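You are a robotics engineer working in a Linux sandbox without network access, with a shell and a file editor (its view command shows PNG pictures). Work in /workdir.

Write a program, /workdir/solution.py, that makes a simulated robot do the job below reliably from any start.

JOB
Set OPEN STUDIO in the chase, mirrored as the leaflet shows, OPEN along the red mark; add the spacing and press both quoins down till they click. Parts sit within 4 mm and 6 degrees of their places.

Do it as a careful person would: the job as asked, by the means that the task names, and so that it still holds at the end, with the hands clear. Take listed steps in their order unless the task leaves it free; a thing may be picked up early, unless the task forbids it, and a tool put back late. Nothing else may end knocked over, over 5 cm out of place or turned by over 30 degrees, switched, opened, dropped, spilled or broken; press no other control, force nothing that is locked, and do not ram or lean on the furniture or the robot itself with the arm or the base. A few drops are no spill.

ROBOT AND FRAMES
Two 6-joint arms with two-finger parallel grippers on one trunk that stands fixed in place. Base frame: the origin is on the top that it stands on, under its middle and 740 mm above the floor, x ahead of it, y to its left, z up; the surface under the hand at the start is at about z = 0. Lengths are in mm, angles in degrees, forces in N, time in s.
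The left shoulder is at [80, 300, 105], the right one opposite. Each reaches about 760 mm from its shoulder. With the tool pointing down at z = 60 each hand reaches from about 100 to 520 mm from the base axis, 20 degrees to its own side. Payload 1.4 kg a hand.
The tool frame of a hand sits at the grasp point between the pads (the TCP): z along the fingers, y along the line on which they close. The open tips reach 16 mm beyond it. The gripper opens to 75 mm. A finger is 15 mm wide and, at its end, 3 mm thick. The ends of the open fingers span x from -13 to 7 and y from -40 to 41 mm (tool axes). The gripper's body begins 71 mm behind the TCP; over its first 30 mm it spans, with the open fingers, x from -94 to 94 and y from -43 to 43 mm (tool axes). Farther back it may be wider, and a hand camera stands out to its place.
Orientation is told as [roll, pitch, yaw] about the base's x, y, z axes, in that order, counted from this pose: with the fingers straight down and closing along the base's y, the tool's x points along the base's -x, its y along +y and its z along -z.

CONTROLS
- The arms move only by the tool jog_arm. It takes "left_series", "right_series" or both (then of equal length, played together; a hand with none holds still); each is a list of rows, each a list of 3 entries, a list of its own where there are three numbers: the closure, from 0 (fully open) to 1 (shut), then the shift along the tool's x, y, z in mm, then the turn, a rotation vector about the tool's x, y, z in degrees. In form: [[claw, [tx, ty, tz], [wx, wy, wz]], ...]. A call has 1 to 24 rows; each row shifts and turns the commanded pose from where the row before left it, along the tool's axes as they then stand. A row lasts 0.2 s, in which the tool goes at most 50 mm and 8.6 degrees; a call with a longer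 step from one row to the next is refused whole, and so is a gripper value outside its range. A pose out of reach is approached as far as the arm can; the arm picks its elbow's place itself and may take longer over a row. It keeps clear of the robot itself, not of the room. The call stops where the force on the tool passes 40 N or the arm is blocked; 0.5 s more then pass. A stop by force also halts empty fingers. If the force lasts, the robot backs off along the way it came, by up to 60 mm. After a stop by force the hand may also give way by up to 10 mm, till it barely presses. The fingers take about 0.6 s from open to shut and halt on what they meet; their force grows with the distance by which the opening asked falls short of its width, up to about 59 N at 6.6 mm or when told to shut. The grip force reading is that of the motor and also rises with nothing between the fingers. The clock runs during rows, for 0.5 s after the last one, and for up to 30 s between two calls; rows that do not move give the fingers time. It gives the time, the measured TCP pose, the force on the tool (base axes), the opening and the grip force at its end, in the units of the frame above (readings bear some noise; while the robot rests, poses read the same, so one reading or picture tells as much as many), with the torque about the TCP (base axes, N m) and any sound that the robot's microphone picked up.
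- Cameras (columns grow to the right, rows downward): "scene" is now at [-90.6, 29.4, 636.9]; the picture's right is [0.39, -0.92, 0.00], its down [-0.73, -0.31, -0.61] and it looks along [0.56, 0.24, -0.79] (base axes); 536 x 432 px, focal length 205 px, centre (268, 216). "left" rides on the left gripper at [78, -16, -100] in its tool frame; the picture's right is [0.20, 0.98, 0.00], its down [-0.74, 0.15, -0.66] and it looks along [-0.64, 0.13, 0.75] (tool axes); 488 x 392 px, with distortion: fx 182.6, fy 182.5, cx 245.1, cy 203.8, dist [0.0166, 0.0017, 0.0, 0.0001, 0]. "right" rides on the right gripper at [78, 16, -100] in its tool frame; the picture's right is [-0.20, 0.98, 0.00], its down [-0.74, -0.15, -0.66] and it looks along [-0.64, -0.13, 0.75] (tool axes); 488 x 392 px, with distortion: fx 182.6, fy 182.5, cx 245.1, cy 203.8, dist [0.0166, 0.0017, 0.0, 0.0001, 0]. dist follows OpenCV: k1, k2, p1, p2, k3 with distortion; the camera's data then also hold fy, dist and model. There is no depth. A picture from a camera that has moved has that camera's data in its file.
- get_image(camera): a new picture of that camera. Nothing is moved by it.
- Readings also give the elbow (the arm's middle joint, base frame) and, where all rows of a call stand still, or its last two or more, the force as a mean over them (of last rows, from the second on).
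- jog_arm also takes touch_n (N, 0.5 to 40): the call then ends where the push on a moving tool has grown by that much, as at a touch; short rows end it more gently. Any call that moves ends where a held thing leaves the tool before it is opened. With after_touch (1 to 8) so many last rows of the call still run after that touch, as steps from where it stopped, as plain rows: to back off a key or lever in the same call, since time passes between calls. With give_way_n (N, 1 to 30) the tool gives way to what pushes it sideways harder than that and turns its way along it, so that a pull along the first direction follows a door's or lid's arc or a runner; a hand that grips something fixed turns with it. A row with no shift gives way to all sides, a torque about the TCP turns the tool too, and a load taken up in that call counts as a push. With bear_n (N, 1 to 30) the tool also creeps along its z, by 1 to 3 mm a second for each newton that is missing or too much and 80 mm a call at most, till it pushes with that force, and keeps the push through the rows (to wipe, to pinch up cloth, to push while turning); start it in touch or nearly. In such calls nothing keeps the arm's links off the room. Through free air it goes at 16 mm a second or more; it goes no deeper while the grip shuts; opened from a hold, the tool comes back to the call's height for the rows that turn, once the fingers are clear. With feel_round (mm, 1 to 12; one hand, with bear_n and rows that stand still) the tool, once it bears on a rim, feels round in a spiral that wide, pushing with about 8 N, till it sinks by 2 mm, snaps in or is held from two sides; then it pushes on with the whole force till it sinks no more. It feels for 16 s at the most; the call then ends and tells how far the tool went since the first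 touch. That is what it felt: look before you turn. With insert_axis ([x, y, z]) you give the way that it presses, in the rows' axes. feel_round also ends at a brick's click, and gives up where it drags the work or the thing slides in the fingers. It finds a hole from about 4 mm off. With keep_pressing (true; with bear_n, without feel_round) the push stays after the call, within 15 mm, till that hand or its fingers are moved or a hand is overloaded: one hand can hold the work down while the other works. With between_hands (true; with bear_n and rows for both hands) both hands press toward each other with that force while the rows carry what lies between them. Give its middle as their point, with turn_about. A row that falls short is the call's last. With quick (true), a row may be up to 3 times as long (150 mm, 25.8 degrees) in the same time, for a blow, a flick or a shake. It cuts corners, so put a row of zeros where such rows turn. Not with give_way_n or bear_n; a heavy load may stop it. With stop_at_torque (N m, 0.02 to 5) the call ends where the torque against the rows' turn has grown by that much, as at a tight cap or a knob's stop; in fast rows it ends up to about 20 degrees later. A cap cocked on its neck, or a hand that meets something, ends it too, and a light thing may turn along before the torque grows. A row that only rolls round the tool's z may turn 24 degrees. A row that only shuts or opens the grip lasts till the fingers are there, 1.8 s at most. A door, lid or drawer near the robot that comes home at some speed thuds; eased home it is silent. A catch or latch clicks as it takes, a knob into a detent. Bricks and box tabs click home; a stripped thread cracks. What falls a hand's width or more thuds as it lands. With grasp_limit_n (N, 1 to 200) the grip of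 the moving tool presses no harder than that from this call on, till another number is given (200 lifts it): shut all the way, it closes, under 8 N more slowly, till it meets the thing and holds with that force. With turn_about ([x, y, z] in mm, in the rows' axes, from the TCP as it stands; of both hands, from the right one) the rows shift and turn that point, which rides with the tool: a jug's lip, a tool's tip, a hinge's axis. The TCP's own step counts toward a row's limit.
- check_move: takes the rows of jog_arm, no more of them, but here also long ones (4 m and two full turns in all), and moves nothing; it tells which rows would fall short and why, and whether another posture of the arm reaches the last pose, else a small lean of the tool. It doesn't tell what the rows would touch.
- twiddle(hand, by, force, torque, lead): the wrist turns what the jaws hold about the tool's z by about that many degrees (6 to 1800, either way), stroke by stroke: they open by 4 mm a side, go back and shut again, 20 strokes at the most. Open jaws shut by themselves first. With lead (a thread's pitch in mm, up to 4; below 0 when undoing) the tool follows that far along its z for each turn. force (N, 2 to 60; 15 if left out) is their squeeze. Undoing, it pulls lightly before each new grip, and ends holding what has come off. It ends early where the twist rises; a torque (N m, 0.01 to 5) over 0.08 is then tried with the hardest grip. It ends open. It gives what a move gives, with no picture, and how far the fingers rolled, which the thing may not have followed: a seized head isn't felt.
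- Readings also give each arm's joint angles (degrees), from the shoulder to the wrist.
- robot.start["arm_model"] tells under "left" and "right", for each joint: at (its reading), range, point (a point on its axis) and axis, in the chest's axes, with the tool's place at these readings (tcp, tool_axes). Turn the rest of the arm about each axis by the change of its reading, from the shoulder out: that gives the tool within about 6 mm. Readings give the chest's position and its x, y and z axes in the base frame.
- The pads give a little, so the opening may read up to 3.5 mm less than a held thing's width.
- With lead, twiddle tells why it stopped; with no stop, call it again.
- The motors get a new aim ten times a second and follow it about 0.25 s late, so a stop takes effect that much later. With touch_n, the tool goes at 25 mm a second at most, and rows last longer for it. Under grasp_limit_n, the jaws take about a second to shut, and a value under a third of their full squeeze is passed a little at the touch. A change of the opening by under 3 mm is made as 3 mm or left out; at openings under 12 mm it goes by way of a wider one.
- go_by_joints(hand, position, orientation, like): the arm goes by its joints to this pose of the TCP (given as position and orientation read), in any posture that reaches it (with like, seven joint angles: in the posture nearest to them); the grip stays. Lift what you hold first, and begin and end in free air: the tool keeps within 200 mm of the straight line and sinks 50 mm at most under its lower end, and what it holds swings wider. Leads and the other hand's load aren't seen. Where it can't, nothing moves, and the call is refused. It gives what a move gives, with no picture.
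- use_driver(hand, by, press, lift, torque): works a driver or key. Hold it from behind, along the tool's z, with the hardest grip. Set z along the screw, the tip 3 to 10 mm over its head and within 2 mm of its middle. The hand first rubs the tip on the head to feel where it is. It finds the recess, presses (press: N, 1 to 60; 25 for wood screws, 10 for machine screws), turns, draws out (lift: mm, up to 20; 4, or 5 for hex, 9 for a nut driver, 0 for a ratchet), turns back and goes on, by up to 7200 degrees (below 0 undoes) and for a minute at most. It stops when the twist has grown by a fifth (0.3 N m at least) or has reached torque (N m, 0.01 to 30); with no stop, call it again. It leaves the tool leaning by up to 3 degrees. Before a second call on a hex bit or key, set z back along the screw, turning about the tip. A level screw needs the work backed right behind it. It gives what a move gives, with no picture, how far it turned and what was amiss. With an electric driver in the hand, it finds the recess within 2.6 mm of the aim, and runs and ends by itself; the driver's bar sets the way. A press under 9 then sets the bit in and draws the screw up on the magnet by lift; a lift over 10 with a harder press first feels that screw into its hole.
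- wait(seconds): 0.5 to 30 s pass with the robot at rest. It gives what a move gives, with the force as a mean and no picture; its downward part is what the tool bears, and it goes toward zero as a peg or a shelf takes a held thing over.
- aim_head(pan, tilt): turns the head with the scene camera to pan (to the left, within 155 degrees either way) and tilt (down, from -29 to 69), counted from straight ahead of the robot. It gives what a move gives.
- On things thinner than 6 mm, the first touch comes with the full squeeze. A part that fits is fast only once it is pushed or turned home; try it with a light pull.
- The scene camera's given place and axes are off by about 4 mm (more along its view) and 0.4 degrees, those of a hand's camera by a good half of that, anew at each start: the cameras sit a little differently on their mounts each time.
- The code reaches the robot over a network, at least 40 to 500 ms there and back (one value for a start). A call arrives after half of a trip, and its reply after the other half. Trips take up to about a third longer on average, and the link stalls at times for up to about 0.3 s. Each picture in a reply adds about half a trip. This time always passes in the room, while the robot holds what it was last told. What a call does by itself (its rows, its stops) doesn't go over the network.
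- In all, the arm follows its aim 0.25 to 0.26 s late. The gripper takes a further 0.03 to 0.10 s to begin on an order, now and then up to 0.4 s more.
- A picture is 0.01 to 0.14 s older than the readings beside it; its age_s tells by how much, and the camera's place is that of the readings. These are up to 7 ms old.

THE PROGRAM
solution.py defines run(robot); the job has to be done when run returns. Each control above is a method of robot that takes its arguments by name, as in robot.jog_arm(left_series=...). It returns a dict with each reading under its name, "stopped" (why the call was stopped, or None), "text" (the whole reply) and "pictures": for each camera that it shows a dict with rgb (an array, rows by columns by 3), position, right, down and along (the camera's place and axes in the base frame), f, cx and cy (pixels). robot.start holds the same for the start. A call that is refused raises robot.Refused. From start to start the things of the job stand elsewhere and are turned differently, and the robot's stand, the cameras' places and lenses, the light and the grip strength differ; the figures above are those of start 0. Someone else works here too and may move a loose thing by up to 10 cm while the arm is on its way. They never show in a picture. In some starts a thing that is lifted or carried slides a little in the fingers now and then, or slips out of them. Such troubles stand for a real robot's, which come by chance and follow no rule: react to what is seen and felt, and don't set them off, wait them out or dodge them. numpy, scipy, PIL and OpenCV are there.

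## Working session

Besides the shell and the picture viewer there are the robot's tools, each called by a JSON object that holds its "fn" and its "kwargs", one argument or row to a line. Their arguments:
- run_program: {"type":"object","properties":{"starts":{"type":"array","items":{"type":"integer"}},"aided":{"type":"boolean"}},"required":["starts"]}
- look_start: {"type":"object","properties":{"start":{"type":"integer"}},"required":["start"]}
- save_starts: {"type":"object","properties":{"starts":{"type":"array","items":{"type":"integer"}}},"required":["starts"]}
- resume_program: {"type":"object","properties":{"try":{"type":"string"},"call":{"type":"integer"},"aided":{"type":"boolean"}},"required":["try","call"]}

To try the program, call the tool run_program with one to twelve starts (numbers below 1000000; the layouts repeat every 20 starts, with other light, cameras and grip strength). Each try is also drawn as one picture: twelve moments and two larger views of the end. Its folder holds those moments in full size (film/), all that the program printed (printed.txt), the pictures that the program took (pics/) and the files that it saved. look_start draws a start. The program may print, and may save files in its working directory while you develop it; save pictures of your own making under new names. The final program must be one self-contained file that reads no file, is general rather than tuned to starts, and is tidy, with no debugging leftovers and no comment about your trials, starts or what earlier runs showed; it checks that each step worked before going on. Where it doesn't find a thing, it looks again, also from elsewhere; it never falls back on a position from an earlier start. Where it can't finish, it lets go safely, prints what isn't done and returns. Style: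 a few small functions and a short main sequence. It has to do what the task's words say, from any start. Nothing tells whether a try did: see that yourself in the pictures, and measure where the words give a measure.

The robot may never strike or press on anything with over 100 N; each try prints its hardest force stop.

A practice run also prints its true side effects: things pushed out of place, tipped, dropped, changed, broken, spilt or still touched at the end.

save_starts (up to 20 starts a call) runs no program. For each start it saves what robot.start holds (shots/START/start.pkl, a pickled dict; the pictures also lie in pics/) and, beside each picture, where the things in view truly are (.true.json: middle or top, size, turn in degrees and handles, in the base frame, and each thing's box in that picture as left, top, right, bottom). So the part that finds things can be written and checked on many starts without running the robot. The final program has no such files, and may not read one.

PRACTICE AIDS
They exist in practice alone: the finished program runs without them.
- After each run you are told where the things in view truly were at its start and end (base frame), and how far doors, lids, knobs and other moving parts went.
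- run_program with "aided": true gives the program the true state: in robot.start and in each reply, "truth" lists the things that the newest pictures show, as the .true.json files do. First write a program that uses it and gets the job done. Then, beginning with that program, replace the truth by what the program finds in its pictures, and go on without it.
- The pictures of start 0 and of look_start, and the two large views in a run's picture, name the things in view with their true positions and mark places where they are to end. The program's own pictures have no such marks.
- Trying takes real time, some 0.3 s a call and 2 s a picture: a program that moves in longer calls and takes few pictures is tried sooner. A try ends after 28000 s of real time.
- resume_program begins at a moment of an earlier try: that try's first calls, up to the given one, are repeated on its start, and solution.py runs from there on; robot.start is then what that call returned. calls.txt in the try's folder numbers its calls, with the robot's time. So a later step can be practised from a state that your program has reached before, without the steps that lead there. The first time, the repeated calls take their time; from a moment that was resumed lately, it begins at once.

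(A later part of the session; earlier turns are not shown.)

```bash
cd /workdir && cat src/s1*.py src/s2*.py
```

```text
"""Sets OPEN STUDIO in the chase, adds the spacing and presses both quoins home.

The left arm does the work. Things are found by fitting models of them to the pictures, and
the same pictures calibrate the arm. Lengths are in mm, angles in degrees, poses are 4x4.
"""
import itertools
import re
from collections import Counter
from contextlib import suppress

import cv2
import numpy as np
from numpy.lib.stride_tricks import sliding_window_view
from scipy.ndimage import gaussian_filter1d, map_coordinates
from scipy.optimize import minimize

cv2.setNumThreads(1)


class Trouble(Exception):
    """A step did not work."""


class NoWay(Trouble):
    """The hand can't get to a pose without touching something."""


# ---------------------------------------------------------------- poses

X, Y, Z = range(3)
norm = np.linalg.norm


def shift(x=0, y=0, z=0):
    T = np.tile(np.eye(4), np.broadcast(x, y, z).shape + (1, 1))
    T[..., X, 3], T[..., Y, 3], T[..., Z, 3] = x, y, z
    return T


def spin(axis, degrees):
    a, i, j = np.radians(degrees), (axis + 1) % 3, (axis + 2) % 3
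    T = np.tile(np.eye(4), np.shape(a) + (1, 1))
    T[..., i, i] = T[..., j, j] = np.cos(a)
    T[..., j, i], T[..., i, j] = np.sin(a), -np.sin(a)
    return T


def twist(d):
    """The pose that a shift d[:3] and a rotation vector d[3:] make."""
    T = shift(*d[:3])
    T[:3, :3] = cv2.Rodrigues(np.radians(np.array(d[3:], float)))[0]
    return T


def untwist(T):
    R = T[:3, :3]
    w = np.array([R[2, 1] - R[1, 2], R[0, 2] - R[2, 0], R[1, 0] - R[0, 1]]) / 2
    return np.r_[T[:3, 3], w * np.degrees(np.arctan2(norm(w), (R.trace() - 1) / 2)) / (norm(w) + 1e-12)]


def between(A, B):
    """B as seen from A."""
    return np.linalg.inv(A) @ B


def carry(T, points):
    return np.asarray(points, float) @ np.swapaxes(T[..., :3, :3], -1, -2) + (T[:3, 3] if T.ndim == 2 else T[..., None, :3, 3])


def adjoint(T):
    """Turns a small motion of a frame into that of T, which rides on the frame."""
    R = T[:3, :3].T
    return np.block([[R, np.radians(R @ np.cross(np.eye(3), T[:3, 3]).T)], [np.zeros((3, 3)), R]])


def grid(*axes):
    return np.stack(np.meshgrid(*axes, indexing="ij"), -1).astype(float)


# ---------------------------------------------------------------- the left arm and its hand

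SHOULDER, WRIST_TO_TCP = np.array([60, 300, 105]), np.array([44, 0, 166.3])
OFFSET, UPPER_ARM, FOREARM, WRIST, BEND = 20, 264, 252.2, 73.9, 13.76
JOINT_LOW, JOINT_HIGH = np.array([-140, -80, 22, -86, -84, -115]), np.array([140, 110, 165, 86, 84, 115])
DOWN = spin(Y, 180)
TIP, WIDEST = 16, 75
# A finger at several heights: z, the x of its back edge, its thickness. Its front lies at x = 6.5.
FINGER = np.array([(TIP, -7, 2.5), (10, -11, 3.3), (5, -14.5, 4.3), (-5, -22, 6), (-15, -29, 8.2), (-30, -39, 15),
                   (-52, -55, 23), (-70, -55, 24)])


def forward(q):
    q = np.moveaxis(q, -1, 0)
    return (shift(*SHOULDER) @ spin(Z, q[0]) @ shift(OFFSET) @ spin(Y, q[1]) @ shift(z=UPPER_ARM)
            @ spin(Y, q[2] - BEND) @ shift(z=FOREARM) @ spin(Y, q[3] + BEND) @ shift(z=WRIST)
            @ spin(X, q[4]) @ spin(Z, q[5]) @ shift(*WRIST_TO_TCP))


def backward(T):
    """The joint angles for a pose of the tool; out of reach the elbow comes out straight."""
    x, y, z = np.moveaxis(T[..., :3, 3] - T[..., :3, :3] @ WRIST_TO_TCP - SHOULDER, -1, 0)
    azimuth = np.arctan2(y, x)
    M = spin(Z, -np.degrees(azimuth)) @ T
    pitch = np.arctan2(M[..., 0, 2], M[..., 2, 2]) % (2 * np.pi)
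    r, z = np.hypot(x, y) - OFFSET - WRIST * np.sin(pitch), z - WRIST * np.cos(pitch)
    elbow = np.arccos(np.clip((r * r + z * z - UPPER_ARM ** 2 - FOREARM ** 2) / (2 * UPPER_ARM * FOREARM), -1, 1))
    shoulder = np.arctan2(r, z) - np.arctan2(FOREARM * np.sin(elbow), UPPER_ARM + FOREARM * np.cos(elbow))
    elbow = elbow + np.radians(BEND)
    return np.degrees(np.stack([azimuth, shoulder, elbow, pitch - shoulder - elbow, -np.arcsin(M[..., 1, 2]),
                                np.arctan2(M[..., 1, 0], M[..., 1, 1])], -1))


def read_pose(reply):
    roll, pitch, yaw = reply["left_orientation"]
    return shift(*reply["left_position"]) @ spin(Z, yaw) @ spin(Y, pitch) @ spin(X, roll) @ DOWN


def finger_points(opening, side):
    return np.array([(x, side * (opening / 2 + y), z) for z, back, thick in FINGER
                     for x in np.linspace(back, 6.5, 3) for y in (0, thick)])


class Calibration:
    """Where the tool truly is for given motor angles: joint offsets and small shifts of base and tool."""
    MEAN = np.r_[np.zeros(10), -0.9, np.zeros(7)]
    SIGMA = np.r_[1, 1, 1.5, 4, 3, 3, 20, 8, 12, .4, .4, .1, 1.5, 1.5, 1.5, .3, .3, .3]

    def __init__(self, values=MEAN):
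        self.values = values
        self.base, self.tool = twist(values[6:12]), twist(values[12:])

    def pose(self, q):
        return self.base @ forward(q + self.values[:6]) @ self.tool

    def joints(self, T):
        return backward(between(self.base, T) @ np.linalg.inv(self.tool)) - self.values[:6]

    def slack(self, T):
        """Degrees left to the nearest joint limit; below 0 where the pose is out of reach."""
        q = self.joints(T)
        return np.min([np.minimum(a - JOINT_LOW, JOINT_HIGH - a).min(-1) for a in (q, backward(T))], 0)


# ---------------------------------------------------------------- models of the things

# Colours of a face that looks up and of one that looks sideways in the shade.
PAINT = {"floor": [(175, 175, 178)] * 2, "steel": [(112, 113, 117), (52, 54, 57)], "red": [(185, 88, 83)] * 2,
         "board": [(120, 120, 120), (75, 75, 75)], "table": [(130, 105, 83)] * 2, "paper": [(200, 198, 180)] * 2,
         "wood": [(178, 148, 95), (115, 84, 48)], "ink": [(72, 69, 66), (45, 42, 38)],
         "brass": [(200, 180, 100), (95, 70, 30)], "rib": [(140, 128, 80), (50, 40, 22)],
         "blank": [(132, 102, 82), (70, 54, 43)], "reglet": [(190, 178, 150), (115, 92, 64)],
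         "blue": [(90, 128, 176), (28, 42, 68)]}
BOARD_TOP, FLOOR, WALL, INSIDE = 9, 4.6, 16, (85, 66)


def shades(paint):
    """The colours of an upward and a sideways face, with the latter in the shade and in the light."""
    top, side = np.array(PAINT[paint], "f")
    return np.r_[top, top], np.r_[side, .3 * side + .65 * top]


def rectangle(a, b, x=0, y=0):
    return [(x - a, y - b), (x + a, y - b), (x + a, y + b), (x - a, y + b)]


def arc(x, y, a, b, start, end, n=9, squareness=1):
    t = np.radians(np.linspace(start, end, n))
    u, v = (np.sign(w) * np.abs(w) ** squareness for w in (np.cos(t), np.sin(t)))
    return list(zip(x + a * u, y + b * v))


def edge_points(lines, step=2):
    """Rows of a point and a direction along straight lines."""
    rows = []
    for a, b in np.array(lines, float):
        n = max(1, round(norm(b - a) / step))
        rows += [np.r_[a + (b - a) * (i + .5) / n, (b - a) / norm(b - a)] for i in range(n)]
    return np.array(rows)


def ring(polygon, z):
    return [((*a, z), (*b, z)) for a, b in zip(polygon, polygon[1:] + polygon[:1])]


class Shape:
    """Painted boxes, the edges worth looking for, and flat marks at one level."""

    def __init__(self, boxes, lines, marks=(), level=0, ink="ink", step=2):
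        self.boxes = [(np.array(lo, float), np.array(hi, float), shades(paint)) for lo, hi, paint in boxes]
        self.edges = edge_points(lines + [line for mark in marks for line in ring(mark, level)], step)
        self.half = np.max([hi for _, hi, _ in self.boxes], 0)
        self.radius, self.level, self.ink, self.mask = norm(self.half) + 3, level, shades(ink), None
        if marks:
            self.half[Z] = max(self.half[Z], level)
            self.mask = np.zeros((self.half[[Y, X]] * 16).astype(int) + 3, np.uint8)
            cv2.fillPoly(self.mask, [((mark + self.half[:2]) * 8 + 1.5).astype(np.int32) for mark in map(np.array, marks)], 1)
        self.solids = [(lo, hi) for lo, hi, _ in self.boxes] if len(boxes) > 2 else [(-self.half, self.half)]


def block(size, paint, marks=(), relief=0, taper=(0, 0), step=2, ink="ink"):
    """A box about its middle, with marks standing out of its top and a foot narrowed by the taper."""
    a, b, c = np.array(size) / 2
    c0, c1, fa, fb = -c + 5 * any(taper), c - relief, a - taper[X], b - taper[Y]
    boxes = [((-a, -b, c0), (a, b, c1), paint)] + any(taper) * [((-fa, -fb, -c), (fa, fb, c0), paint)]
    lines = ring(rectangle(fa, fb), -c) + ring(rectangle(a, b), c1) + [((*p, c0), (*p, c1)) for p in rectangle(a, b)]
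    ends = [(p, q) for p, q in lines if p[X] == q[X]] * 2 * bool(40 < a < 100)
    return Shape(boxes, lines + ends, marks, c, ink, step)


def chase_shape(a=99, b=80):
    u, v = INSIDE
    walls = [((-a, -b, 0), (-u, b, WALL)), ((u, -b, 0), (a, b, WALL)), ((-a, -b, 0), (a, -v, WALL)), ((-a, v, 0), (a, b, WALL))]
    lines = ring(rectangle(u, v), FLOOR) + ring(rectangle(u + .3, v + .3), WALL) + ring(rectangle(a, b), WALL) + ring(rectangle(a, b), 0)
    return Shape([((-u, -v, 0), (u, v, FLOOR), "floor")] + [(*wall, "steel") for wall in walls], lines,
                 [rectangle(50, 4.8, 0, 73.8)], WALL + .2, "red", 3)


# Each letter's block width and its outlines as printed; on the block they are mirrored.
H, K = 18.7, 12.5
LETTERS = {
    "I": (13, [rectangle(3.2, H)]),
    "T": (25, [[(-10.5, H), (10.5, H), (10.5, K), (3.2, K), (3.2, -H), (-3.2, -H), (-3.2, K), (-10.5, K)]]),
    "E": (24, [[(-10, H), (10, H), (10, K), (-3.5, K), (-3.5, 3.2), (7, 3.2), (7, -3.2), (-3.5, -3.2), (-3.5, -K),
                (10, -K), (10, -H), (-10, -H)]]),
    "N": (31, [[(-13.5, H), (-6.3, H), (7, -6), (7, H), (13.5, H), (13.5, -H), (6.3, -H), (-7, 6), (-7, -H), (-13.5, -H)]]),
    "O": (30, [arc(0, 0, 13, H, 0, 345, 24, .85), arc(0, 0, 6.7, K, 0, 340, 18, .85)]),
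    "D": (28, [[(-12, -H), (-12, H)] + arc(-2, 0, 14, H, 90, -90, 13, .85),
               [(-5.5, -K), (-5.5, K)] + arc(-2, 0, 7.8, K, 90, -90, 11, .85)]),
    "P": (27, [[(-5, -4.6), (-5, -H), (-11.5, -H), (-11.5, H)] + arc(0, 7, 11.5, 11.7, 90, -90),
               [(-5, 1.6), (-5, K)] + arc(0, 7, 5.2, 5.5, 90, -90, 7)]),
    "U": (29, [[(-12.5, H)] + arc(0, -7, 12.5, 11.7, 180, 360) + [(12.5, H), (6, H)] + arc(0, -7, 6, 5.5, 360, 180, 7) + [(-6, H)]]),
    "S": (26, [arc(0, 8, 11, 10.7, 12, 250, 11) + arc(0, -8, 4.6, 4.5, 70, -168, 8) + arc(0, -8, 11, 10.7, -168, 70, 11)
               + arc(0, 8, 4.6, 4.5, 250, 12, 8)])}
RIBS = [rectangle(.5, 5.5, x) for x in (-10, -5, 0, 5, 10)]
SHAPES = {name: block((width, 42, 23), "wood", [[(-x, y) for x, y in line] for line in lines], 2.5)
          for name, (width, lines) in LETTERS.items()}
SHAPES.update({"blank": block((20, 42, 18), "blank"), "reglet": block((153, 13, 18), "reglet"),
               "blue bar": block((153, 17, 18), "blue"),
               "long quoin": block((110, 16, 21), "brass", RIBS, .4, (0, 2), ink="rib"),
               "short quoin": block((85, 16, 21), "brass", RIBS, .4, (0, 2), ink="rib"),
               "chase": chase_shape(), "board": block((640, 272, BOARD_TOP), "board", step=8),
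               "leaflet": block((420, 2, 297), "paper", step=10), "table": block((4000, 4000, 2), "table", step=4000)})


class Thing:
    """A model at the pose T; score tells how much of its outline the pictures last confirmed."""

    def __init__(self, kind, T, gauged=False):
        self.kind, self.shape, self.T, self.gauged, self.score = kind, SHAPES[kind], T, gauged, 0

    def at(self, T):
        return Thing(self.kind, T, self.gauged)

    @property
    def place(self):
        return self.T[:3, 3]


TABLE = Thing("table", shift(z=-1))


# ---------------------------------------------------------------- fitting models to pictures

CHANNELS = np.array([[.45, .45, .45], [1, 0, -1], [-1, 2, -1]], "f").T
STEP, SPAN, GRAIN = .5, 5, .012
WINDOW = np.exp(-.5 * (np.arange(-SPAN, SPAN + 1) / 3.5) ** 2).astype("f")


def sample(image, uv, mode=cv2.INTER_LINEAR):
    shape = uv.shape[:-1] + image.shape[2:]
    if not uv.size:
        return np.zeros(shape, image.dtype)
    uv = uv.astype("f").reshape(len(uv), -1, 2)
    return cv2.remap(image, uv[..., 0], uv[..., 1], mode).reshape(shape)


def tints(rgb):
    """Lightness, warmth and yellowness on a scale on which the light only shifts them."""
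    return np.log(rgb + 8) @ CHANNELS


class View:
    """A picture and its camera's pose T; a hand's picture also knows the motor angles q."""

    def __init__(self, picture, T=None, q=None):
        if T is None:
            T = shift(*picture["position"])
            u, _, v = np.linalg.svd(np.array([picture["right"], picture["down"], picture["along"]]).T)
            T[:3, :3] = u @ v
        self.T, self.q, self.rgb = T, q, cv2.GaussianBlur(picture["rgb"].astype("f"), (0, 0), .5)
        self.focal = np.array([picture["f"], picture.get("fy", picture["f"])])
        self.centre, self.bend = np.array([picture["cx"], picture["cy"]]), picture.get("dist", (0, 0))
        self.colours = self.rgb @ CHANNELS
        self.free = np.pad(np.ones(np.array(self.rgb.shape[:2]) - 4, np.uint8), 2)

    def hide_hand(self, tool, opening):
        hand = np.zeros_like(self.free)
        for side in (-1, 1):
            uv = self.project(carry(tool, finger_points(opening, side)))[0]
            cv2.fillConvexPoly(hand, cv2.convexHull(uv.round().astype(np.int32)), 1)
        self.grey = np.median(tints(self.rgb[hand > 0]), 0)
        hand[int(self.project(carry(tool, [6.5, 0, -45]))[0][1]):] = 1
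        self.free &= 1 - cv2.dilate(hand, np.ones((5, 5), np.uint8))

    def hide(self, thing):
        uv = grid(*[np.arange(0, n, 4) + 1.5 for n in self.free.shape])[..., ::-1]
        clear = cast(self.T[:3, 3], self.rays(uv).reshape(-1, 3), [thing])[0].reshape(uv.shape[:2]) > 1e8
        self.free &= cv2.resize(cv2.erode(clear.astype(np.uint8), None), self.free.shape[::-1])

    def stretch(self, xy):
        r2 = np.minimum((xy * xy).sum(-1, keepdims=True), 9)
        return 1 + self.bend[0] * r2 + self.bend[1] * r2 * r2

    def project(self, points):
        P = (points - self.T[:3, 3]) @ self.T[:3, :3]
        xy = P[..., :2] / np.maximum(P[..., 2:], 1)
        return self.centre + self.focal * xy * self.stretch(xy), P[..., 2]

    def rays(self, uv):
        xy = seen = (uv - self.centre) / self.focal
        for _ in range(3):
            xy = seen / self.stretch(xy)
        return np.concatenate([xy, np.ones_like(xy[..., :1])], -1) @ self.T[:3, :3].T

    def shows(self, points):
        uv, depth = self.project(points)
        return (depth > 20) & (sample(self.free, uv, cv2.INTER_NEAREST) > 0)

    def merit(self, thing):
        """How large and how whole a thing appears."""
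        sight = self.T[:3, 3] - thing.place
        whole = self.shows(carry(thing.T, grid([-1, 0, 1], [-1, 0, 1], [1]).reshape(-1, 3) * thing.shape.half)).mean()
        return whole ** 3 * self.focal[0] * max(sight[Z], 0) / (sight @ sight)


def cast(eye, rays, things):
    """The depth met along each ray, and the colour in the shade and in the light."""
    depth, colour = np.full(len(rays), 1e9, "f"), np.zeros((len(rays), 6), "f")
    unit = rays / norm(rays, axis=1, keepdims=True)
    for thing in things:
        shape, middle, R = thing.shape, thing.place - eye, thing.T[:3, :3]
        gap = middle @ middle - shape.radius ** 2
        near = np.flatnonzero(unit @ middle > (np.sqrt(gap) if gap > 0 else -np.inf))
        if not len(near):
            continue
        start, way = -middle @ R, (R.T @ rays[near].T + 1e-9).astype("f")
        for lo, hi, (top, side) in shape.boxes:
            t0, t1 = ((corner - start).astype("f")[:, None] / way for corner in (lo, hi))
            entry = np.minimum(t0, t1)
            t = entry.max(0)
            hit = (t > 0) & (t < np.maximum(t0, t1).min(0)) & (t < depth[near])
            depth[near[hit]] = t[hit]
            colour[near[hit]] = (side + np.abs(R[Z, :, None]) * (top - side))[entry[:, hit].argmax(0)]
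        if shape.mask is not None and start[Z] > shape.level:
            t = (shape.level - start[Z]) / way[Z]
            cell = (start[:2] + (t * way[:2]).T + shape.half[:2]) * 8 + 1.5
            cell = np.clip(cell, 0, np.array(shape.mask.shape[::-1]) - 1).astype(int)
            hit = (shape.mask[cell[:, Y], cell[:, X]] > 0) & (t > 0) & (t < depth[near] + .01)
            depth[near[hit]], colour[near[hit]] = t[hit], shape.ink[1] + abs(R[Z, Z]) * (shape.ink[0] - shape.ink[1])
    return depth, colour.reshape(-1, 2, 3)


class Outline:
    """The edge points of a thing that a view shows, and the colour steps expected across them."""

    def __init__(self, view, thing, scene):
        self.view, self.thing, eye = view, thing, view.T[:3, 3]
        scene = [thing] + [other for other in scene if other is not thing]
        edges = thing.shape.edges[view.shows(carry(thing.T, thing.shape.edges[:, :3]))]
        rays = carry(thing.T, edges[:, :3]) - eye
        length = norm(rays, axis=1)
        self.edges = edges[cast(eye, rays / length[:, None], scene)[0] > length - 1]
        across = self.place(np.arange(-SPAN - 4, SPAN + 4) + .5)
        colours = cast(eye, view.rays(across).reshape(-1, 3), scene)[1].reshape(*across.shape[:2], 2, 3) @ CHANNELS
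        colours = gaussian_filter1d(colours, .95 / STEP, axis=1, mode="nearest")[:, 3:-3]
        self.steps = np.diff(colours, axis=1) / (colours[..., :1].mean(1, keepdims=True) + 25) / STEP
        self.power = np.einsum("ntlc,t->nl", self.steps ** 2, WINDOW)

    def place(self, offsets):
        """Pixels across each edge point; notes its weight and how it moves with the thing."""
        T = self.thing.T
        points = carry(T, self.edges[:, :3])
        uv = self.view.project(points)[0]
        flow = (self.view.project(points[:, None] + .1 * T[:3, :3].T)[0] - uv[:, None]) * 10
        along = np.einsum("nk,nkj->nj", self.edges[:, 3:], flow)
        size = norm(along, axis=1) + 1e-9
        normal = along[:, ::-1] * (1, -1) / size[:, None]
        moves = np.einsum("nkj,nj->nk", flow, normal)
        self.weight, self.moves = np.minimum(size, 1), np.c_[moves, np.radians(np.cross(self.edges[:, :3], moves))]
        return uv[:, None] + normal[:, None] * (offsets * STEP)[:, None]

    def likeness(self, reach):
        """How well the picture matches each edge point, at every shift across it up to reach pixels."""
        k = round(reach / STEP)
        across = self.place(np.arange(-SPAN - 1 - k, SPAN + 1 + k) + .5)
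        colours = sample(self.view.colours, across)
        light = sliding_window_view(colours[..., 0], 2 * SPAN + 2, axis=1).mean(-1) + 25
        steps = np.diff(colours, axis=1) / STEP
        windows = sliding_window_view(steps, 2 * SPAN + 1, axis=1)
        both = np.array([np.einsum("ndct,ntc->nd", windows, self.steps[:, :, i] * WINDOW[:, None]) for i in (0, 1)]) / light
        seen = sliding_window_view((steps ** 2).sum(2), 2 * SPAN + 1, axis=1) @ WINDOW / light ** 2
        free = sample(self.view.free, across[:, SPAN:-SPAN - 1], cv2.INTER_NEAREST)
        return (2 * both / (self.power.T[..., None] + seen + GRAIN)).max(0) * free, np.arange(-k, k + 1) * STEP

    def pull(self, scale):
        """Normal equations of the motion of the thing that lays its edges on the picture's."""
        likeness, offsets = self.likeness(2.5 * scale)
        votes = np.maximum(likeness, 0) ** 6 * np.exp(-.5 * (offsets / scale) ** 2) + 1e-9
        votes /= votes.sum(1, keepdims=True)
        miss, strength = votes @ offsets, np.maximum((votes * likeness).sum(1), 0)
        weight = self.weight * strength ** 2 / (scale ** 2 + (miss / .6) ** 2)
        return self.moves.T @ (self.moves * weight[:, None]), self.moves.T @ (weight * miss) * 1.2

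    def tally(self):
        """How much of the outline the picture confirms, and how much there is to confirm."""
        likeness = self.likeness(STEP)[0].max(1).clip(0)
        return np.array([likeness @ self.weight, (self.power / (self.power + GRAIN)).max(1) @ self.weight])


def fit(thing, views, scene, sigma, axes=np.eye(4), scales=(4, 3, 3, 2, 2, 1.5, 1, 1, 1)):
    """Moves a thing onto its edges, by about sigma (along and about the axes) at most; gives its score."""
    first, turn = thing.T, np.kron(np.eye(2), between(axes, thing.T)[:3, :3])
    prior = turn.T @ np.diag(1 / np.square(sigma)) @ turn
    for i, scale in enumerate(scales):
        if i % 3 == 0:
            outlines = [Outline(view, thing, scene) for view in views]
        pulls = [outline.pull(scale) for outline in outlines]
        thing.known = sum((H for H, _ in pulls), np.zeros((6, 6)))
        pull = sum(b for _, b in pulls) - prior @ untwist(between(first, thing.T))
        thing.T = thing.T @ twist(np.linalg.solve(thing.known + prior, pull))
    confirmed, thing.expected = sum((outline.tally() for outline in outlines), np.array([0, 2.]))
    thing.score = confirmed / thing.expected
    return thing.score


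def slopes(colours):
    """A plan view's colour gradients along both axes, strong ones levelled."""
    colours = cv2.GaussianBlur(colours, (0, 0), 1)
    x, y = (cv2.Sobel(colours, -1, i, 1 - i) / (colours[..., :1] + 25) for i in (0, 1))
    size = np.sqrt((x * x + y * y).sum(2, keepdims=True) + .3)
    return x / size, y / size


def search(view, guesses, reach, cell, ground):
    """Slides each guess up to reach over a plan view of the picture; gives them back, best first."""
    eye, middle = view.T[:3, 3], guesses[0].place + (0, 0, 10)
    k, m = int(reach / cell), int(max(guess.shape.radius for guess in guesses) / cell) + 8
    plan = middle + grid(*[np.arange(-k - m, k + m + 1) * cell] * 2, [0])[:, :, 0]
    shown = cv2.erode(view.shows(plan).astype("f"), np.ones((5, 5)))[..., None]
    seen = [s * shown for s in slopes(sample(view.colours, view.project(plan)[0]))]
    energy = sum(s * s for s in seen).sum(2)
    rays = plan[k:k + 2 * m + 1, k:k + 2 * m + 1] - eye
    found = []
    for guess in guesses:
        depth, colour = cast(eye, rays.reshape(-1, 3), [guess])
        colour[depth > 1e8] = PAINT[ground][0]
        body = cv2.dilate((depth < 1e8).reshape(rays.shape[:2]).astype(np.uint8), np.ones((5, 5)))
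        x, y, w, h = cv2.boundingRect(body)
        model = [s[y:y + h, x:x + w] for s in slopes(colour[:, 0].reshape(rays.shape) @ CHANNELS)]
        area = np.s_[y:y + h + 2 * k, x:x + w + 2 * k]
        both = sum(cv2.matchTemplate(s[area], t, cv2.TM_CCORR) for s, t in zip(seen, model))
        clutter = cv2.matchTemplate(energy[area], body[y:y + h, x:x + w].astype("f"), cv2.TM_CCORR)
        score = 2 * both / (sum((t * t).sum() for t in model) + clutter + 10)
        i, j = np.unravel_index(score.argmax(), score.shape)
        found.append(guess.at(shift((i - k) * cell, (j - k) * cell) @ guess.T))
        found[-1].score = score[i, j]
    return sorted(found, key=lambda thing: -thing.score)


def finger_mount(views, mount, opening):
    """The camera's pose in the tool frame, set right by the fingers' outline in the views."""
    slope = [norm(np.dstack([cv2.Sobel(view.rgb, -1, i, 1 - i) for i in (0, 1)]), axis=2) for view in views]
    outline = np.median([s / (s + 150) for s in slope], 0)
    ridge = [(6.5, thick, z) for z, _, thick in FINGER[1:-1]]
    lines = [((-8.2, 0, 14), (-38.1, 0, -28))] * 2 + [((-4, .5, 17.1), (3, .5, 17.1))] * 4 + list(zip(ridge, ridge[1:]))
    points = edge_points(lines)[:, :3] + (0, opening / 2, 0)
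    points, view, d = np.r_[points, points * (1, -1, 1)], views[0], np.zeros(3)
    for blur in (3, 1.5, .7):
        image = cv2.GaussianBlur(outline, (0, 0), blur)
        d = minimize(lambda d: -map_coordinates(image, view.project(carry(view.T @ np.linalg.inv(mount), points - d))[0].T[::-1], order=1).mean(),
                     d, method="Nelder-Mead", options={"initial_simplex": d + np.eye(4, 3) * blur, "xatol": .03}).x
    return shift(*d) @ mount


def swing_onto(view, things, scene, pivot):
    """Turns a badly known camera about a pivot till the things' outlines fall on the picture's."""
    outlines = [Outline(view, thing, scene) for thing in things]
    likeness = np.vstack([np.maximum(o.likeness(30)[0], 0) ** 2 * o.weight[:, None] for o in outlines])
    moves = np.vstack([-o.moves @ adjoint(between(pivot, o.thing.T))[:, 3:] for o in outlines])
    if len(moves):
        turns = grid(*[np.arange(-7.2, 7.3, .8)] * 3).reshape(-1, 3)
        columns = np.clip(np.round((turns @ moves.T + 30) / STEP), 0, likeness.shape[1] - 1).astype(int)
        score = cv2.dilate(likeness.astype("f"), np.ones((1, 11)))[np.arange(len(moves)), columns].sum(1)
        view.T = pivot @ twist(np.r_[0, 0, 0, turns[score.argmax()]]) @ between(pivot, view.T)


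def align(view, things, scene, sigma, scales):
    """Moves a camera, by about sigma at most, till the things' outlines fall on the picture's."""
    first, prior = view.T, np.diag(1 / np.square(sigma))
    for i, scale in enumerate(scales):
        if i % 3 == 0:
            outlines = [Outline(view, thing, scene) for thing in things]
        A, b = prior, -prior @ untwist(between(first, view.T))
        for outline in outlines:
            (H, pull), J = outline.pull(scale), -adjoint(between(view.T, outline.thing.T))
            A, b = A + J.T @ H @ J, b + J.T @ pull
        view.T = view.T @ twist(np.linalg.solve(A, b))


def sightings(views, things, scene, scales):
    """Each thing's pose in each camera that shows it well, and how exactly it is known."""
    for (i, view), (j, thing) in itertools.product(enumerate(views), enumerate(things)):
        if view.merit(thing) > .25 or thing.kind in ("chase", "board"):
            seen, others = thing.at(thing.T), [other for other in scene if other is not thing]
            if fit(seen, [view], others, (4, 4, 4, 2, 2, 2), scales=scales) > .35 and seen.expected > 25:
                blur = np.diag(np.square([.3] * 3 + [10 / thing.shape.radius] * 3))
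                yield i, j, between(view.T, seen.T), np.linalg.inv(3 * np.linalg.inv(seen.known + 1e-6 * np.eye(6)) + blur)


def calibrate(calibration, mount, views, things, scene, scales):
    """Adjusts the arm's calibration, the cameras and the things together to what the views show.

    Each thing is held to its pose `rest` by its `sigma`. The scene camera is views[0].
    """
    seen, n = list(sightings(views, things, scene, scales)), len(calibration.values)
    sigma = np.concatenate([calibration.SIGMA, [4, 4, 6, .4, .4, .4]] + [[.5] * 3 + [.12] * 3] * (len(views) - 1)
                           + [thing.sigma for thing in things])
    x, poses = np.zeros(len(sigma)), [thing.rest for thing in things]
    x[:n] = calibration.values - calibration.MEAN
    for step in range(10):
        arms = [Calibration(calibration.MEAN + x[:n] + d) for d in np.eye(n + 1, n, -1) * 1e-3]
        nudges = [twist(d) for d in x[n:].reshape(-1, 6)]
        hands = [[arm.pose(view.q) @ mount for arm in arms] for view in views[1:]]
        levers = [np.zeros((6, n))] + [np.array([untwist(between(Ts[0], T)) for T in Ts[1:]]).T * 1e3 for Ts in hands]
        for view, T, nudge in zip(views, [views[0].given] + [Ts[0] for Ts in hands], nudges):
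            view.T = T @ nudge
        for thing, T, nudge in zip(things, poses, nudges[len(views):]):
            thing.T = T @ nudge
        A, b = np.diag(1 / sigma ** 2), -x / sigma ** 2
        for i, j, T, known in seen:
            expected, J = between(views[i].T, things[j].T), np.zeros((6, len(x)))
            J[:, n + 6 * i:][:, :6], J[:, n + 6 * (len(views) + j):][:, :6] = -adjoint(expected), np.eye(6)
            J[:, :n] = -adjoint(expected) @ levers[i]
            miss = untwist(between(expected, T))
            weight = known / (1 + miss @ known @ miss / (12 + 5000 * .2 ** step))
            A, b = A + J.T @ weight @ J, b + J.T @ weight @ miss
        x = x + np.linalg.solve(A, b)
    return arms[0]
```

```bash
cd /workdir && cat src/s3.py src/s4.py
```

```text
# ---------------------------------------------------------------- what stands where

# The forme as the leaflet shows it: its parts in the order of setting, and their places in the chase.
FORME = [("blank", 75, 45), ("O", 50, 45), ("P", 21.5, 45), ("E", -4, 45), ("N", -31.5, 45), ("blank", -57, 45),
         ("reglet", 8.5, 17.5), ("S", 72, -10), ("T", 46.5, -10), ("U", 19.5, -10), ("D", -9, -10), ("I", -29.5, -10),
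         ("O", -51, -10), ("blue bar", 8.5, -39.5), ("long quoin", 8.5, -57), ("short quoin", -76.5, 17.5)]
QUOINS = ["long quoin", "short quoin"]
BARS = ["reglet", "blue bar"] + QUOINS
CELL, FAR = 4, 25
PLAN = grid(np.arange(-100, 850, CELL), np.arange(-350, 850, CELL), [0])[:, :, 0]
REACH = norm((PLAN - SHOULDER)[..., :2], axis=2)


def home(number):
    """A part's pose in the chase when the job is done."""
    kind, u, v = FORME[number]
    return shift(u, v, FLOOR + SHAPES[kind].half[Z]) @ spin(Z, 90 * (kind == "short quoin"))


def symmetries(kind):
    turns = [np.eye(4)] + [spin(Z, 180)] * (kind not in LETTERS or kind in "OINS")
    return np.array(turns + [turn @ spin(X, 180) for turn in turns if SHAPES[kind].mask is None])


def legible(part):
    return part.kind in LETTERS and part.T[Z, Z] > .7


def unread(part):
    """Whether a part has its marks turned away, so that it may be taken for another or for lying otherwise."""
    return part.shape.mask is not None and part.T[Z, Z] < .7


def namesakes(kind):
    """The kinds that a part of this kind may prove to be once it is read."""
    return list(LETTERS) if kind in LETTERS else [kind]


def local(thing, points):
    return carry(np.linalg.inv(thing.T), points)


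def beyond(thing, points):
    """How far points lie outside an upright thing's footprint; below 0 inside it."""
    return (np.abs(local(thing, points)[..., :2]) - thing.shape.half[:2]).max(-1)


def box_gap(points, lo, hi):
    out = np.maximum(lo - points, points - hi)
    return norm(np.maximum(out, 0), axis=-1) + np.minimum(out.max(-1), 0)


def box_points(lo, hi, step):
    """Points along the edges of a box."""
    points = grid(*[np.linspace(a, b, 2 + int((b - a) / step)) for a, b in zip(lo, hi)]).reshape(-1, 3)
    return points[((points == lo) | (points == hi)).sum(1) > 1]


def corners(thing):
    return carry(thing.T, grid(*[[-1, 1]] * 3).reshape(-1, 3) * thing.shape.half)


def covers(thing, margin):
    """The cells of the plan within a margin of a thing."""
    mask = np.zeros(PLAN.shape[:2], np.uint8)
    hull = cv2.convexHull(((corners(thing) - PLAN[0, 0])[:, [Y, X]] / CELL * 16).astype(np.int32))
    cv2.fillConvexPoly(mask, hull, 1, shift=4)
    cv2.polylines(mask, [hull], True, 1, max(1, round(2 * margin / CELL)), shift=4)
    return mask > 0


def overlap(a, b):
    points = carry(between(b.T, a.T), grid(*[np.linspace(-.8, .8, 5)] * 3).reshape(-1, 3) * a.shape.half)
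    return (np.abs(points) < b.shape.half).all(1).mean() > .15


def set_down(kind, x, y, turned, height):
    return Thing(kind, shift(x, y, height + np.abs(turned[Z, :3]) @ SHAPES[kind].half) @ turned)


def levelled(T):
    """The nearest way for a box to rest on one of its faces, and the angle to it."""
    up = T[:3, np.abs(T[Z, :3]).argmax()]
    up = up * np.sign(up[Z])
    angle, axis = np.degrees(np.arccos(min(up[Z], 1))), np.cross(up, (0, 0, 1))
    return twist(np.r_[0, 0, 0, axis * angle / (norm(axis) + 1e-12)]) @ shift(*-T[:3, 3]) @ T, angle


class Bench:
    """The furniture, the loose parts, and the parts that are set, by their number in the forme."""

    def __init__(self, robot):
        self.board = self.chase = self.leaflet = None
        self.loose, self.forme, self.locked, self.letdowns, self.heap = [], {}, set(), [], np.zeros(PLAN.shape[:2])
        right = np.linspace(SHOULDER * (1, -1, 1), robot.start["right_position"], 6)
        self.posts = [(0, 0, 60, 90), (0, 0, 35, 700), (*SHOULDER[:2], 50, 400)] + [(x, y, 100, 420) for x, y, _ in right]

    def scene(self):
        return [*self.loose, *self.forme.values(), self.chase, self.board, TABLE]

    def missing(self):
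        return Counter(kind for kind, _, _ in FORME) - Counter(thing.kind for thing in self.scene())

    def offset(self, number, part=None):
        """How far a part is from a home in the forme, along and about the chase's axes."""
        pose = between(self.chase.T, (part or self.forme[number]).T)
        turns = pose @ symmetries(FORME[number][0]) @ np.linalg.inv(home(number))
        return np.r_[pose[:3, 3] - home(number)[:3, 3], untwist(max(turns, key=np.trace))[3:]]

    def nearly_home(self, number, part):
        """Whether pushing will bring a part to a home in the forme."""
        middle, limit = (0, (12, 12, 10, 10, 10, 8)) if part.kind in QUOINS else ((-8, -10, 0, 0, 0, 0), (13, 15, 5, 10, 10, 20))
        return part.kind == FORME[number][0] and (np.abs(self.offset(number, part) - middle) < limit).all()

    def add(self, part):
        """Takes up a part that was found: as set if it is nearly home, else as loose."""
        for number in range(len(FORME)):
            if number not in self.forme and (number == 0 or number - 1 in self.forme) and self.nearly_home(number, part):
                self.forme[number] = part
                break
        else:
            self.loose.append(part)
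        self.rename()

    def rename(self):
        """Gives the letters that have not been read the names that are left over, going by their widths."""
        hidden = sorted((part for part in self.loose if part.kind in LETTERS and unread(part)), key=self.trust, reverse=True)
        self.loose = [part for part in self.loose if part not in hidden]
        for part in hidden:
            kinds = [kind for kind in self.missing() if kind in LETTERS] or [part.kind]
            kind = min(kinds, key=lambda kind: abs(LETTERS[kind][0] - LETTERS[part.kind][0]))
            self.loose.append(part if kind == part.kind else Thing(kind, part.T))

    def forget(self, part):
        """Gives up a loose part that was not as it seemed; what is found at its place later is trusted less."""
        self.loose.remove(part)
        self.letdowns.append(part.place)

    def trust(self, part):
        return part.score + .2 * legible(part) - .12 * sum(norm(part.place - place) < 20 for place in self.letdowns)

    def ground(self, points):
        """The height of the table, the board or the chase's floor under points."""
        inside = (np.abs(local(self.chase, points)[..., :2]) < INSIDE).all(-1)
        return np.where(inside, self.chase.place[Z] + FLOOR, BOARD_TOP * (beyond(self.board, points) < 0))

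    def move_chase(self, T):
        for part in self.forme.values():
            part.T = T @ between(self.chase.T, part.T)
        self.chase.T = T

    def room(self, poses, points, but=None):
        """The gap, up to FAR, between any thing and points that ride on each of the poses."""
        if len(poses) > 500:
            return np.concatenate([self.room(some, points, but) for some in np.array_split(poses, 2)])
        P = carry(poses, points)
        cells = np.clip((P[..., :2] - PLAN[0, 0, :2]) / CELL + .5, 0, np.array(self.heap.shape) - 1).astype(int)
        gaps = np.minimum(P[..., Z] - self.heap[cells[..., X], cells[..., Y]], FAR)
        for x, y, radius, height in self.posts:
            if (np.hypot(poses[:, X, 3] - x, poses[:, Y, 3] - y) < radius + 250).any():
                gaps = np.minimum(gaps, np.maximum(np.hypot(P[..., X] - x, P[..., Y] - y) - radius, P[..., Z] - height))
        gaps = np.minimum(gaps, box_gap(local(self.leaflet, P), (-216, -7, -160), (216, 60, 154)))
        things = [thing for thing in self.scene()[:-1] if thing is not but]
        low = P[..., Z] < max(corners(thing)[:, Z].max() for thing in things) + FAR
        P, low_gaps = P[low], gaps[low]
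        for thing in things:
            near = np.flatnonzero(np.abs(P[:, X] - thing.place[X]) < thing.shape.radius + FAR)
            near = near[np.abs(P[near, Y] - thing.place[Y]) < thing.shape.radius + FAR]
            for lo, hi in thing.shape.solids:
                low_gaps[near] = np.minimum(low_gaps[near], box_gap(local(thing, P[near]), lo, hi))
        gaps[low] = low_gaps
        return gaps.min(-1)


# ---------------------------------------------------------------- finding the things in pictures

# The least and the most warmth and yellowness that a part shows against the grey of the fingers.
HUES = {"blank": ((.2, -.1), (.55, 0)), "reglet": ((-.15, -.01), (.45, .25)), "blue bar": ((-1.5, -.2), (-.3, .2)),
        **dict.fromkeys(QUOINS, ((-.15, -.01), (.72, .52))), **dict.fromkeys(LETTERS, ((.1, .04), (.68, .34)))}


def best_views(thing, views, count=3):
    merits = np.array([view.merit(thing) for view in views])
    return [views[i] for i in np.argsort(-merits)[:count] if merits[i] >= merits.max() / 4]


def fit_along(part, views, scene, sigma, axes):
    """Like fit, but gives a new part, and also tries a bar farther along its length, of which its long edges tell nothing."""
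    steps = (0, -8, 8, -16, 16, -28, 28) if part.kind in BARS and abs(part.T[Z, X]) < .5 else (0,)
    tries = [part.at(part.T @ shift(step)) for step in steps]
    for moved in tries:
        fit(moved, views, [thing for thing in scene if thing is not part], sigma, axes)
    return max(tries, key=lambda moved: moved.expected * (moved.score - .4) - .1 * norm(moved.place - part.place))


def stain(part, view):
    """How much the colour in the place of a part's top speaks against it."""
    points = carry(part.T, grid(*[np.linspace(-.7, .7, 6)] * 3).reshape(-1, 3) * part.shape.half)
    points[:, Z] = points[:, Z].max() if levelled(part.T)[1] < 10 else points[:, Z]
    if view.shows(points).sum() < 20:
        return 0
    hue = (tints(sample(view.rgb, view.project(points[view.shows(points)])[0]).mean(0)) - view.grey)[1:]
    return min(np.abs(hue - np.clip(hue, *HUES[part.kind])) @ (1, 4), .2)


def refit(part, views, bench):
    """Fits a loose part freely, then again as resting flat if it nearly does."""
    fit(part, views, bench.scene(), (6, 6, 2.5, 6, 6, 8))
    turned, angle = levelled(part.T)
    flat = set_down(part.kind, *part.place[:2], turned, bench.ground(part.place))
    part.flat = angle < (9 if part.kind not in BARS or abs(turned[Z, X]) > .5 else 3.5) and abs(flat.place[Z] - part.place[Z]) < 4
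    if part.flat or np.ptp(bench.ground(corners(part))) == 0 and beyond(bench.chase, corners(part)).min() > 3:
        flat.flat = True
        if fit(flat, views, bench.scene(), (3, 3, .1, .2, .2, 4), scales=(3, 2, 2, 1.5, 1, 1)) > part.score - .1 or part.flat:
            part = flat
    part.score -= np.mean([stain(part, view) for view in views])
    return part


def worth(part):
    """How much speaks for a part: the outline that the pictures confirm, and resting as parts mostly do."""
    upright = abs(part.T[Z, Z]) > .7 if part.shape.mask is None else part.T[Z, Z] > .7
    return part.expected * (part.score - .48 - .03 * (not upright) - .02 * (not part.flat))


def likeliest(options, views, bench):
    """The best of several fitted parts; those at the same place are judged by the same views, each view by itself."""
    best = max(options, key=worth)
    rivals, views = [part for part in options if overlap(part, best) and part.score > best.score - .2], best_views(best, views)
    for part in rivals:
        copies = [part.at(part.T) for _ in views]
        for copy, view in zip(copies, views):
            fit(copy, [view], bench.scene(), (2, 2, .3, .3, .3, 1), scales=(2, 1.5, 1))
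        part.expected = sum(copy.expected for copy in copies)
        part.score = sum(copy.expected * (copy.score - stain(copy, view)) for copy, view in zip(copies, views)) / part.expected
    return max(rivals, key=worth)


def faces(kind, upright):
    axis, plain = X if kind in BARS else Y, SHAPES[kind].mask is None
    on_end = [spin(X + Y - axis, 90)] * (kind not in BARS or kind in QUOINS)
    return [np.eye(4)] if upright else [spin(axis, 90)] + [spin(axis, -90), spin(axis, 180)] * (not plain) + on_end


def guesses(kinds, spot, bench, upright):
    """The ways in which parts may stand, or else lie, at a spot; near the board's edge they may lean on it."""
    board = bench.board
    u, v, _ = local(board, spot)
    outward = (0, np.sign(u), 0) if abs(u) - board.shape.half[X] > abs(v) - board.shape.half[Y] else (-np.sign(v), 0, 0)
    lean = twist(np.r_[0, 0, 0, 22 * board.T[:3, :3] @ outward])
    for kind in kinds:
        yaws = range(0, 180, 5) if kind in BARS else range(0, 360 if kind in LETTERS else 180, 15)
        for face, yaw in itertools.product(faces(kind, upright), yaws):
            yield set_down(kind, *spot[:2], spin(Z, yaw) @ face, bench.ground(spot))
            if -12 < beyond(board, spot) < 32 and kind not in BARS:
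                yield set_down(kind, *spot[:2], lean @ spin(Z, yaw) @ face, 0)


def sure(part):
    return legible(part) and part.score > .74


def identify(kinds, spot, views, bench):
    """The part of one of these kinds that best explains the pictures near a spot."""
    paint, tried = "board" if bench.ground(spot) else "table", []
    for bars, upright in ((False, True), (True, True), (True, False), (False, False)):
        options, picked = list(guesses([kind for kind in kinds if (kind in BARS) == bars], spot, bench, upright)), []
        if options and not any(sure(part) and part.kind != "I" for part in tried):
            view = max(views, key=lambda view: sum(view.merit(option) for option in options[:36:9]))
            for option in search(view, options, *((65, 2.6) if bars else (22, 1.7)), paint)[:40]:
                if len(picked) < 4 and not any(p.kind == option.kind and norm(p.T[:3, :3] - option.T[:3, :3]) < .8 for p in picked):
                    picked.append(option)
            tried += [refit(option, best_views(option, views), bench) for option in picked]
    return likeliest(tried, views, bench)


def lookalikes(part, kinds):
    """The parts that would fill nearly the same space as this one."""
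    axis, up = X if part.kind in BARS else Y, np.abs(part.T[Z, :3]).argmax()
    below = part.T[:3, up] * np.sign(-part.T[Z, up])
    for kind in kinds:
        marked = SHAPES[kind].mask is not None
        for roll, flip in itertools.product(range(0, 360 if marked else 180, 90), (0, 180)[:1 + (kind in LETTERS)]):
            turn = spin(axis, roll) @ spin(Z, flip)
            change = np.abs(turn[:3, :3]) @ SHAPES[kind].half - part.shape.half
            if np.abs(change).max() < 6:
                yield Thing(kind, shift(*-below * change[up]) @ part.T @ turn)


def colour_map(views, bench):
    """Lightness, warmth and yellowness over the plan, as they stand out from their surroundings."""
    points = PLAN + np.multiply.outer(bench.ground(PLAN) + 11, (0, 0, 1))
    total, weights = 0, 1e-20
    for view in views:
        sight = view.T[:3, 3] - points
        sharp = view.shows(points) * (view.focal[0] * sight[..., Z] / (sight * sight).sum(-1))
        weight = (sharp * (sharp > .25))[..., None] ** 2
        total, weights = total + weight * tints(sample(view.rgb, view.project(points)[0])), weights + weight
    seen = weights[..., 0] > 1e-9
    colours = total / weights
    colours = np.where(seen[..., None], colours - np.median(colours[seen], 0), 0) * (100, 150, 500)
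    around = cv2.medianBlur(np.clip(colours + 128, 0, 255).astype(np.uint8), 31) - 128.
    return cv2.GaussianBlur((colours - around) / (100, 150, 500) * seen[..., None], (0, 0), 1.3)


def outline_map(kind, views, bench):
    """Where over the plan the outline of a small plain part shows best, tile by tile."""
    clue = np.zeros(PLAN.shape[:2])
    for spot in PLAN[::20, ::20].reshape(-1, 3):
        options = [set_down(kind, *spot[:2], spin(Z, yaw), bench.ground(spot)) for yaw in range(0, 180, 20)]
        if beyond(bench.board, spot) < 220:
            for view in [view for view in best_views(options[0], views, 2) if view.merit(options[0]) > .2]:
                part = search(view, options, 50, 2, "board" if bench.ground(spot) else "table")[0]
                cells = covers(part, 0)
                clue[cells] = np.maximum(clue[cells], part.score / .15 - norm(PLAN[cells] - part.place, axis=1) / 100)
    return clue


def peaks(clue, found):
    """The spots of the plan where a clue is strongest, away from the parts found so far."""
    for _ in range(24):
        for part in found:
            clue[covers(part, 8)] = 0
        if clue.max() < 1:
            break
        spot = PLAN[np.unravel_index(clue.argmax(), clue.shape)]
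        clue[norm(PLAN - spot, axis=2) < 18] = 0
        yield spot


def find_parts(views, bench):
    """Candidates for the missing parts, best first, from wherever their colours or outlines stand out."""
    light, warm, yellow = np.moveaxis(colour_map(views, bench), -1, 0)
    free = (cv2.blur(bench.heap, (7, 7)) < 1) & (REACH < 680) & (REACH > 90) & (norm(PLAN, axis=2) > 70) & (beyond(bench.board, PLAN) < 220)
    free &= ~covers(bench.leaflet, 8) & (covers(bench.chase, 8) <= bool(bench.forme))
    known, found = bench.scene()[:-3], []
    for part in known:
        free &= ~covers(part, 8)
    for group, clue in [(["blue bar"], -warm / .25), ([*LETTERS, *QUOINS, "reglet"], yellow / .06),
                        (["reglet", *QUOINS], light / .25), (["blank"], None)]:
        wanted = Counter({kind: count for kind, count in bench.missing().items() if kind in group})
        if wanted:
            for spot in peaks(free * (outline_map("blank", views, bench) if clue is None else clue), found):
                kinds = list(wanted - Counter(part.kind for part in found if sure(part) or part.score > .75 and part.kind not in LETTERS))
                if not kinds or sum(part.kind in group and (part.kind in BARS or not unread(part)) and min(part.score, bench.trust(part)) > .7 for part in found) >= wanted.total():
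                    break
                part = identify(kinds, spot, views, bench)
                rivals = [other for other in known + found if overlap(part, other) or overlap(other, part)]
                if part.score > .5 and not set(rivals) & set(known) and worth(part) > sum(map(worth, rivals)):
                    found[:] = [other for other in found if other not in rivals] + [part]
    return sorted(found, key=bench.trust, reverse=True)


def find_chase(view, board, guess, reach, turn):
    """The chase, up to so many mm and degrees from a guess at its pose."""
    guesses = [Thing("chase", shift(*guess[:2, 3], BOARD_TOP) @ levelled(guess)[0] @ spin(Z, a)) for a in range(-turn, turn, 6)]
    chase = search(view, guesses, reach, 5, "board")[0]
    fit(chase, [view], [board, TABLE], (10, 10, .5, 1, 1, 5))
    return chase


def find_board(view):
    """The board, with its y axis pointing away from the arm."""
    middle = view.T[:3, 3] - view.T[:3, Z] * view.T[Z, 3] / view.T[Z, Z]
    board = search(view, [set_down("board", *middle[:2], spin(Z, a), 0) for a in range(0, 180, 4)], 250, 8, "table")[0]
    fit(board, [view], [TABLE], (15, 15, .1, .1, .1, 5))
    return board.at(board.T @ spin(Z, 180 * (board.T[:3, Y] @ (board.place - SHOULDER) < 0)))


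def find_leaflet(view, board):
    """The leaflet, which leans behind the board."""
    leaflet = Thing("leaflet", board.T @ shift(0, 260, 131) @ spin(X, -25.5))
    for reach in (150, 60, 30):
        middle = shift(*leaflet.place)
        leaflet = search(view, [leaflet.at(middle @ spin(Z, a) @ between(middle, leaflet.T)) for a in np.linspace(-.1, .1, 9) * reach], reach, 6, "table")[0]
    fit(leaflet, [view], [board, TABLE], (15, 15, .1, .1, .1, 4))
    return leaflet


def find_heaps(view):
    """Heights over the plan for large yellow heaps such as a rag."""
    rgb = sample(view.rgb, view.project(PLAN + (0, 0, 8))[0])
    yellow = tints(rgb)[..., 2]
    yellow = (yellow - np.median(yellow)) * view.shows(PLAN)
    disc = lambda mm: cv2.getStructuringElement(cv2.MORPH_ELLIPSE, (mm // CELL | 1,) * 2)
    mask = (yellow > .24) | (yellow > .05) & (rgb[..., 0] > 245)
    mask = cv2.morphologyEx(mask.astype(np.uint8), cv2.MORPH_CLOSE, disc(12))
    core = cv2.erode(mask, disc(60)) & (cv2.blur(yellow.astype("f"), (15, 15)) > .24)
    mask = cv2.morphologyEx(mask & cv2.dilate(core, disc(170)), cv2.MORPH_OPEN, disc(36))
    for contour in cv2.findContours(mask, cv2.RETR_EXTERNAL, cv2.CHAIN_APPROX_SIMPLE)[0]:
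        cv2.fillConvexPoly(mask, cv2.convexHull(contour), 1)
    return np.minimum(1.3 * CELL * cv2.distanceTransform(mask, cv2.DIST_L2, 3), 80)


# ---------------------------------------------------------------- moving the arm

def line(A, B, n=25):
    d = untwist(between(A, B))
    return np.array([A @ twist(d * s) for s in np.linspace(0, 1, n)])


def steps_through(path):
    """The steps of the tool from one set of motor angles to the next."""
    aims = forward(path)
    return np.array([untwist(between(a, b)) for a, b in zip(aims, aims[1:])])


def lifted(T, height):
    return shift(z=height) @ T


class Arm:
    """The left arm. Its poses are true ones; the calibration turns them into what the motors read."""

    def __init__(self, robot):
        self.robot, self.calibration, self.closure, self.pad_give, self.clicked = robot, Calibration(), 0, 1, False
        self.mount = self.given_mount = between(read_pose(robot.start), View(robot.start["pictures"]["left"]).T)
        self.note(robot.start)

    def note(self, reply):
        self.reply, self.q, self.opening = reply, backward(read_pose(reply)), reply["left_gripper_width"]
        self.clicked |= any(sound in str(reply.get("heard")) for sound in ("snap", "click"))

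    @property
    def T(self):
        return self.calibration.pose(self.q)

    def play(self, steps, **options):
        """Whether the arm went through all the steps without falling short."""
        rows = [[self.closure, step[:3].tolist(), step[3:].tolist()] for step in steps]
        for i in range(0, len(rows), 24):
            try:
                self.note(self.robot.jog_arm(left_series=rows[i:i + 24], **options))
            except self.robot.Refused as refusal:
                raise Trouble("a move was refused: %s" % refusal)
            if self.reply["stopped"]:
                raise Trouble("the arm was stopped: %s" % self.reply["stopped"])
            if any("out of reach" in key for key in self.reply):
                return False
        return True

    def allows(self, path, skip=0):
        """Whether the robot, which keeps the hand off its own body, would let it go through up to 24 sets of motor angles."""
        rows = [[self.closure, step[:3].tolist(), step[3:].tolist()] for step in steps_through(np.r_[[self.q], path])]
        short = self.robot.check_move(left_series=rows).get("left hand would fall short", "")
        return all(int(row) <= skip for row in re.findall(r"\d+", short.split("(")[0]))

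    def follow(self, path, pace):
        """Moves through closely spaced motor angles, by about pace mm a row, slowly enough for the joints' give to keep up."""
        steps, give = steps_through(path), backward(self.calibration.pose(path)) - path
        rows = np.max([norm(steps[:, :3], axis=1) / pace, norm(steps[:, 3:], axis=1) / min(7, pace / 2),
                       np.abs(np.diff(give, axis=0)).max(1) / .6], 0)
        clock = np.r_[0, np.cumsum(rows + 1e-6)]
        ease = [.3, .6] if clock[-1] > 3 else []
        ticks = np.cumsum([0, *ease, *[1] * int(clock[-1] + 1), *ease[::-1]])
        path = np.array([np.interp(ticks / ticks[-1] * clock[-1], clock, angles) for angles in path.T]).T
        arrived = self.play([*steps_through(path)] + [np.zeros(6)] * (1 + bool(ease)))
        if not arrived and norm(steps_through(np.array([self.q, path[-1]]))) > 10:
            raise NoWay("the arm fell short")

    def move(self, T, pace=15, within=np.inf):
        """Goes straight to a pose, and corrects till it is within so many mm of it."""
        for _ in range(8):
            self.follow(self.calibration.joints(line(self.T, T)), pace)
            miss = untwist(between(self.T, T))
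            if norm(miss[:3]) < within and norm(miss[3:]) < within:
                break

    def stroke(self, *poses):
        """Goes through poses without correcting, so that it presses gently where they lie beyond what it meets."""
        for A, B in zip((self.T, *poses), poses):
            self.follow(self.calibration.joints(line(A, B)), 5)

    def open(self, width):
        closure = float(np.clip(1 - width / WIDEST, 0, 1))
        if closure != self.closure:
            self.closure = closure
            self.play([np.zeros(6)] * 2)

    def look(self):
        picture = self.robot.get_image(camera="left")["pictures"]["left"]
        self.q = backward(View(picture).T @ np.linalg.inv(self.given_mount))
        view = View(picture, self.T @ self.mount, self.q)
        view.hide_hand(self.T, self.opening)
        return view


def polar(azimuth, radius, z, roll=0, lean=0):
    """A pose of the tool about the arm's base, leaning outward."""
    return shift(*SHOULDER[:2]) @ spin(Z, azimuth) @ shift(radius, 0, z) @ spin(Y, 180 - lean) @ spin(Z, roll)
```

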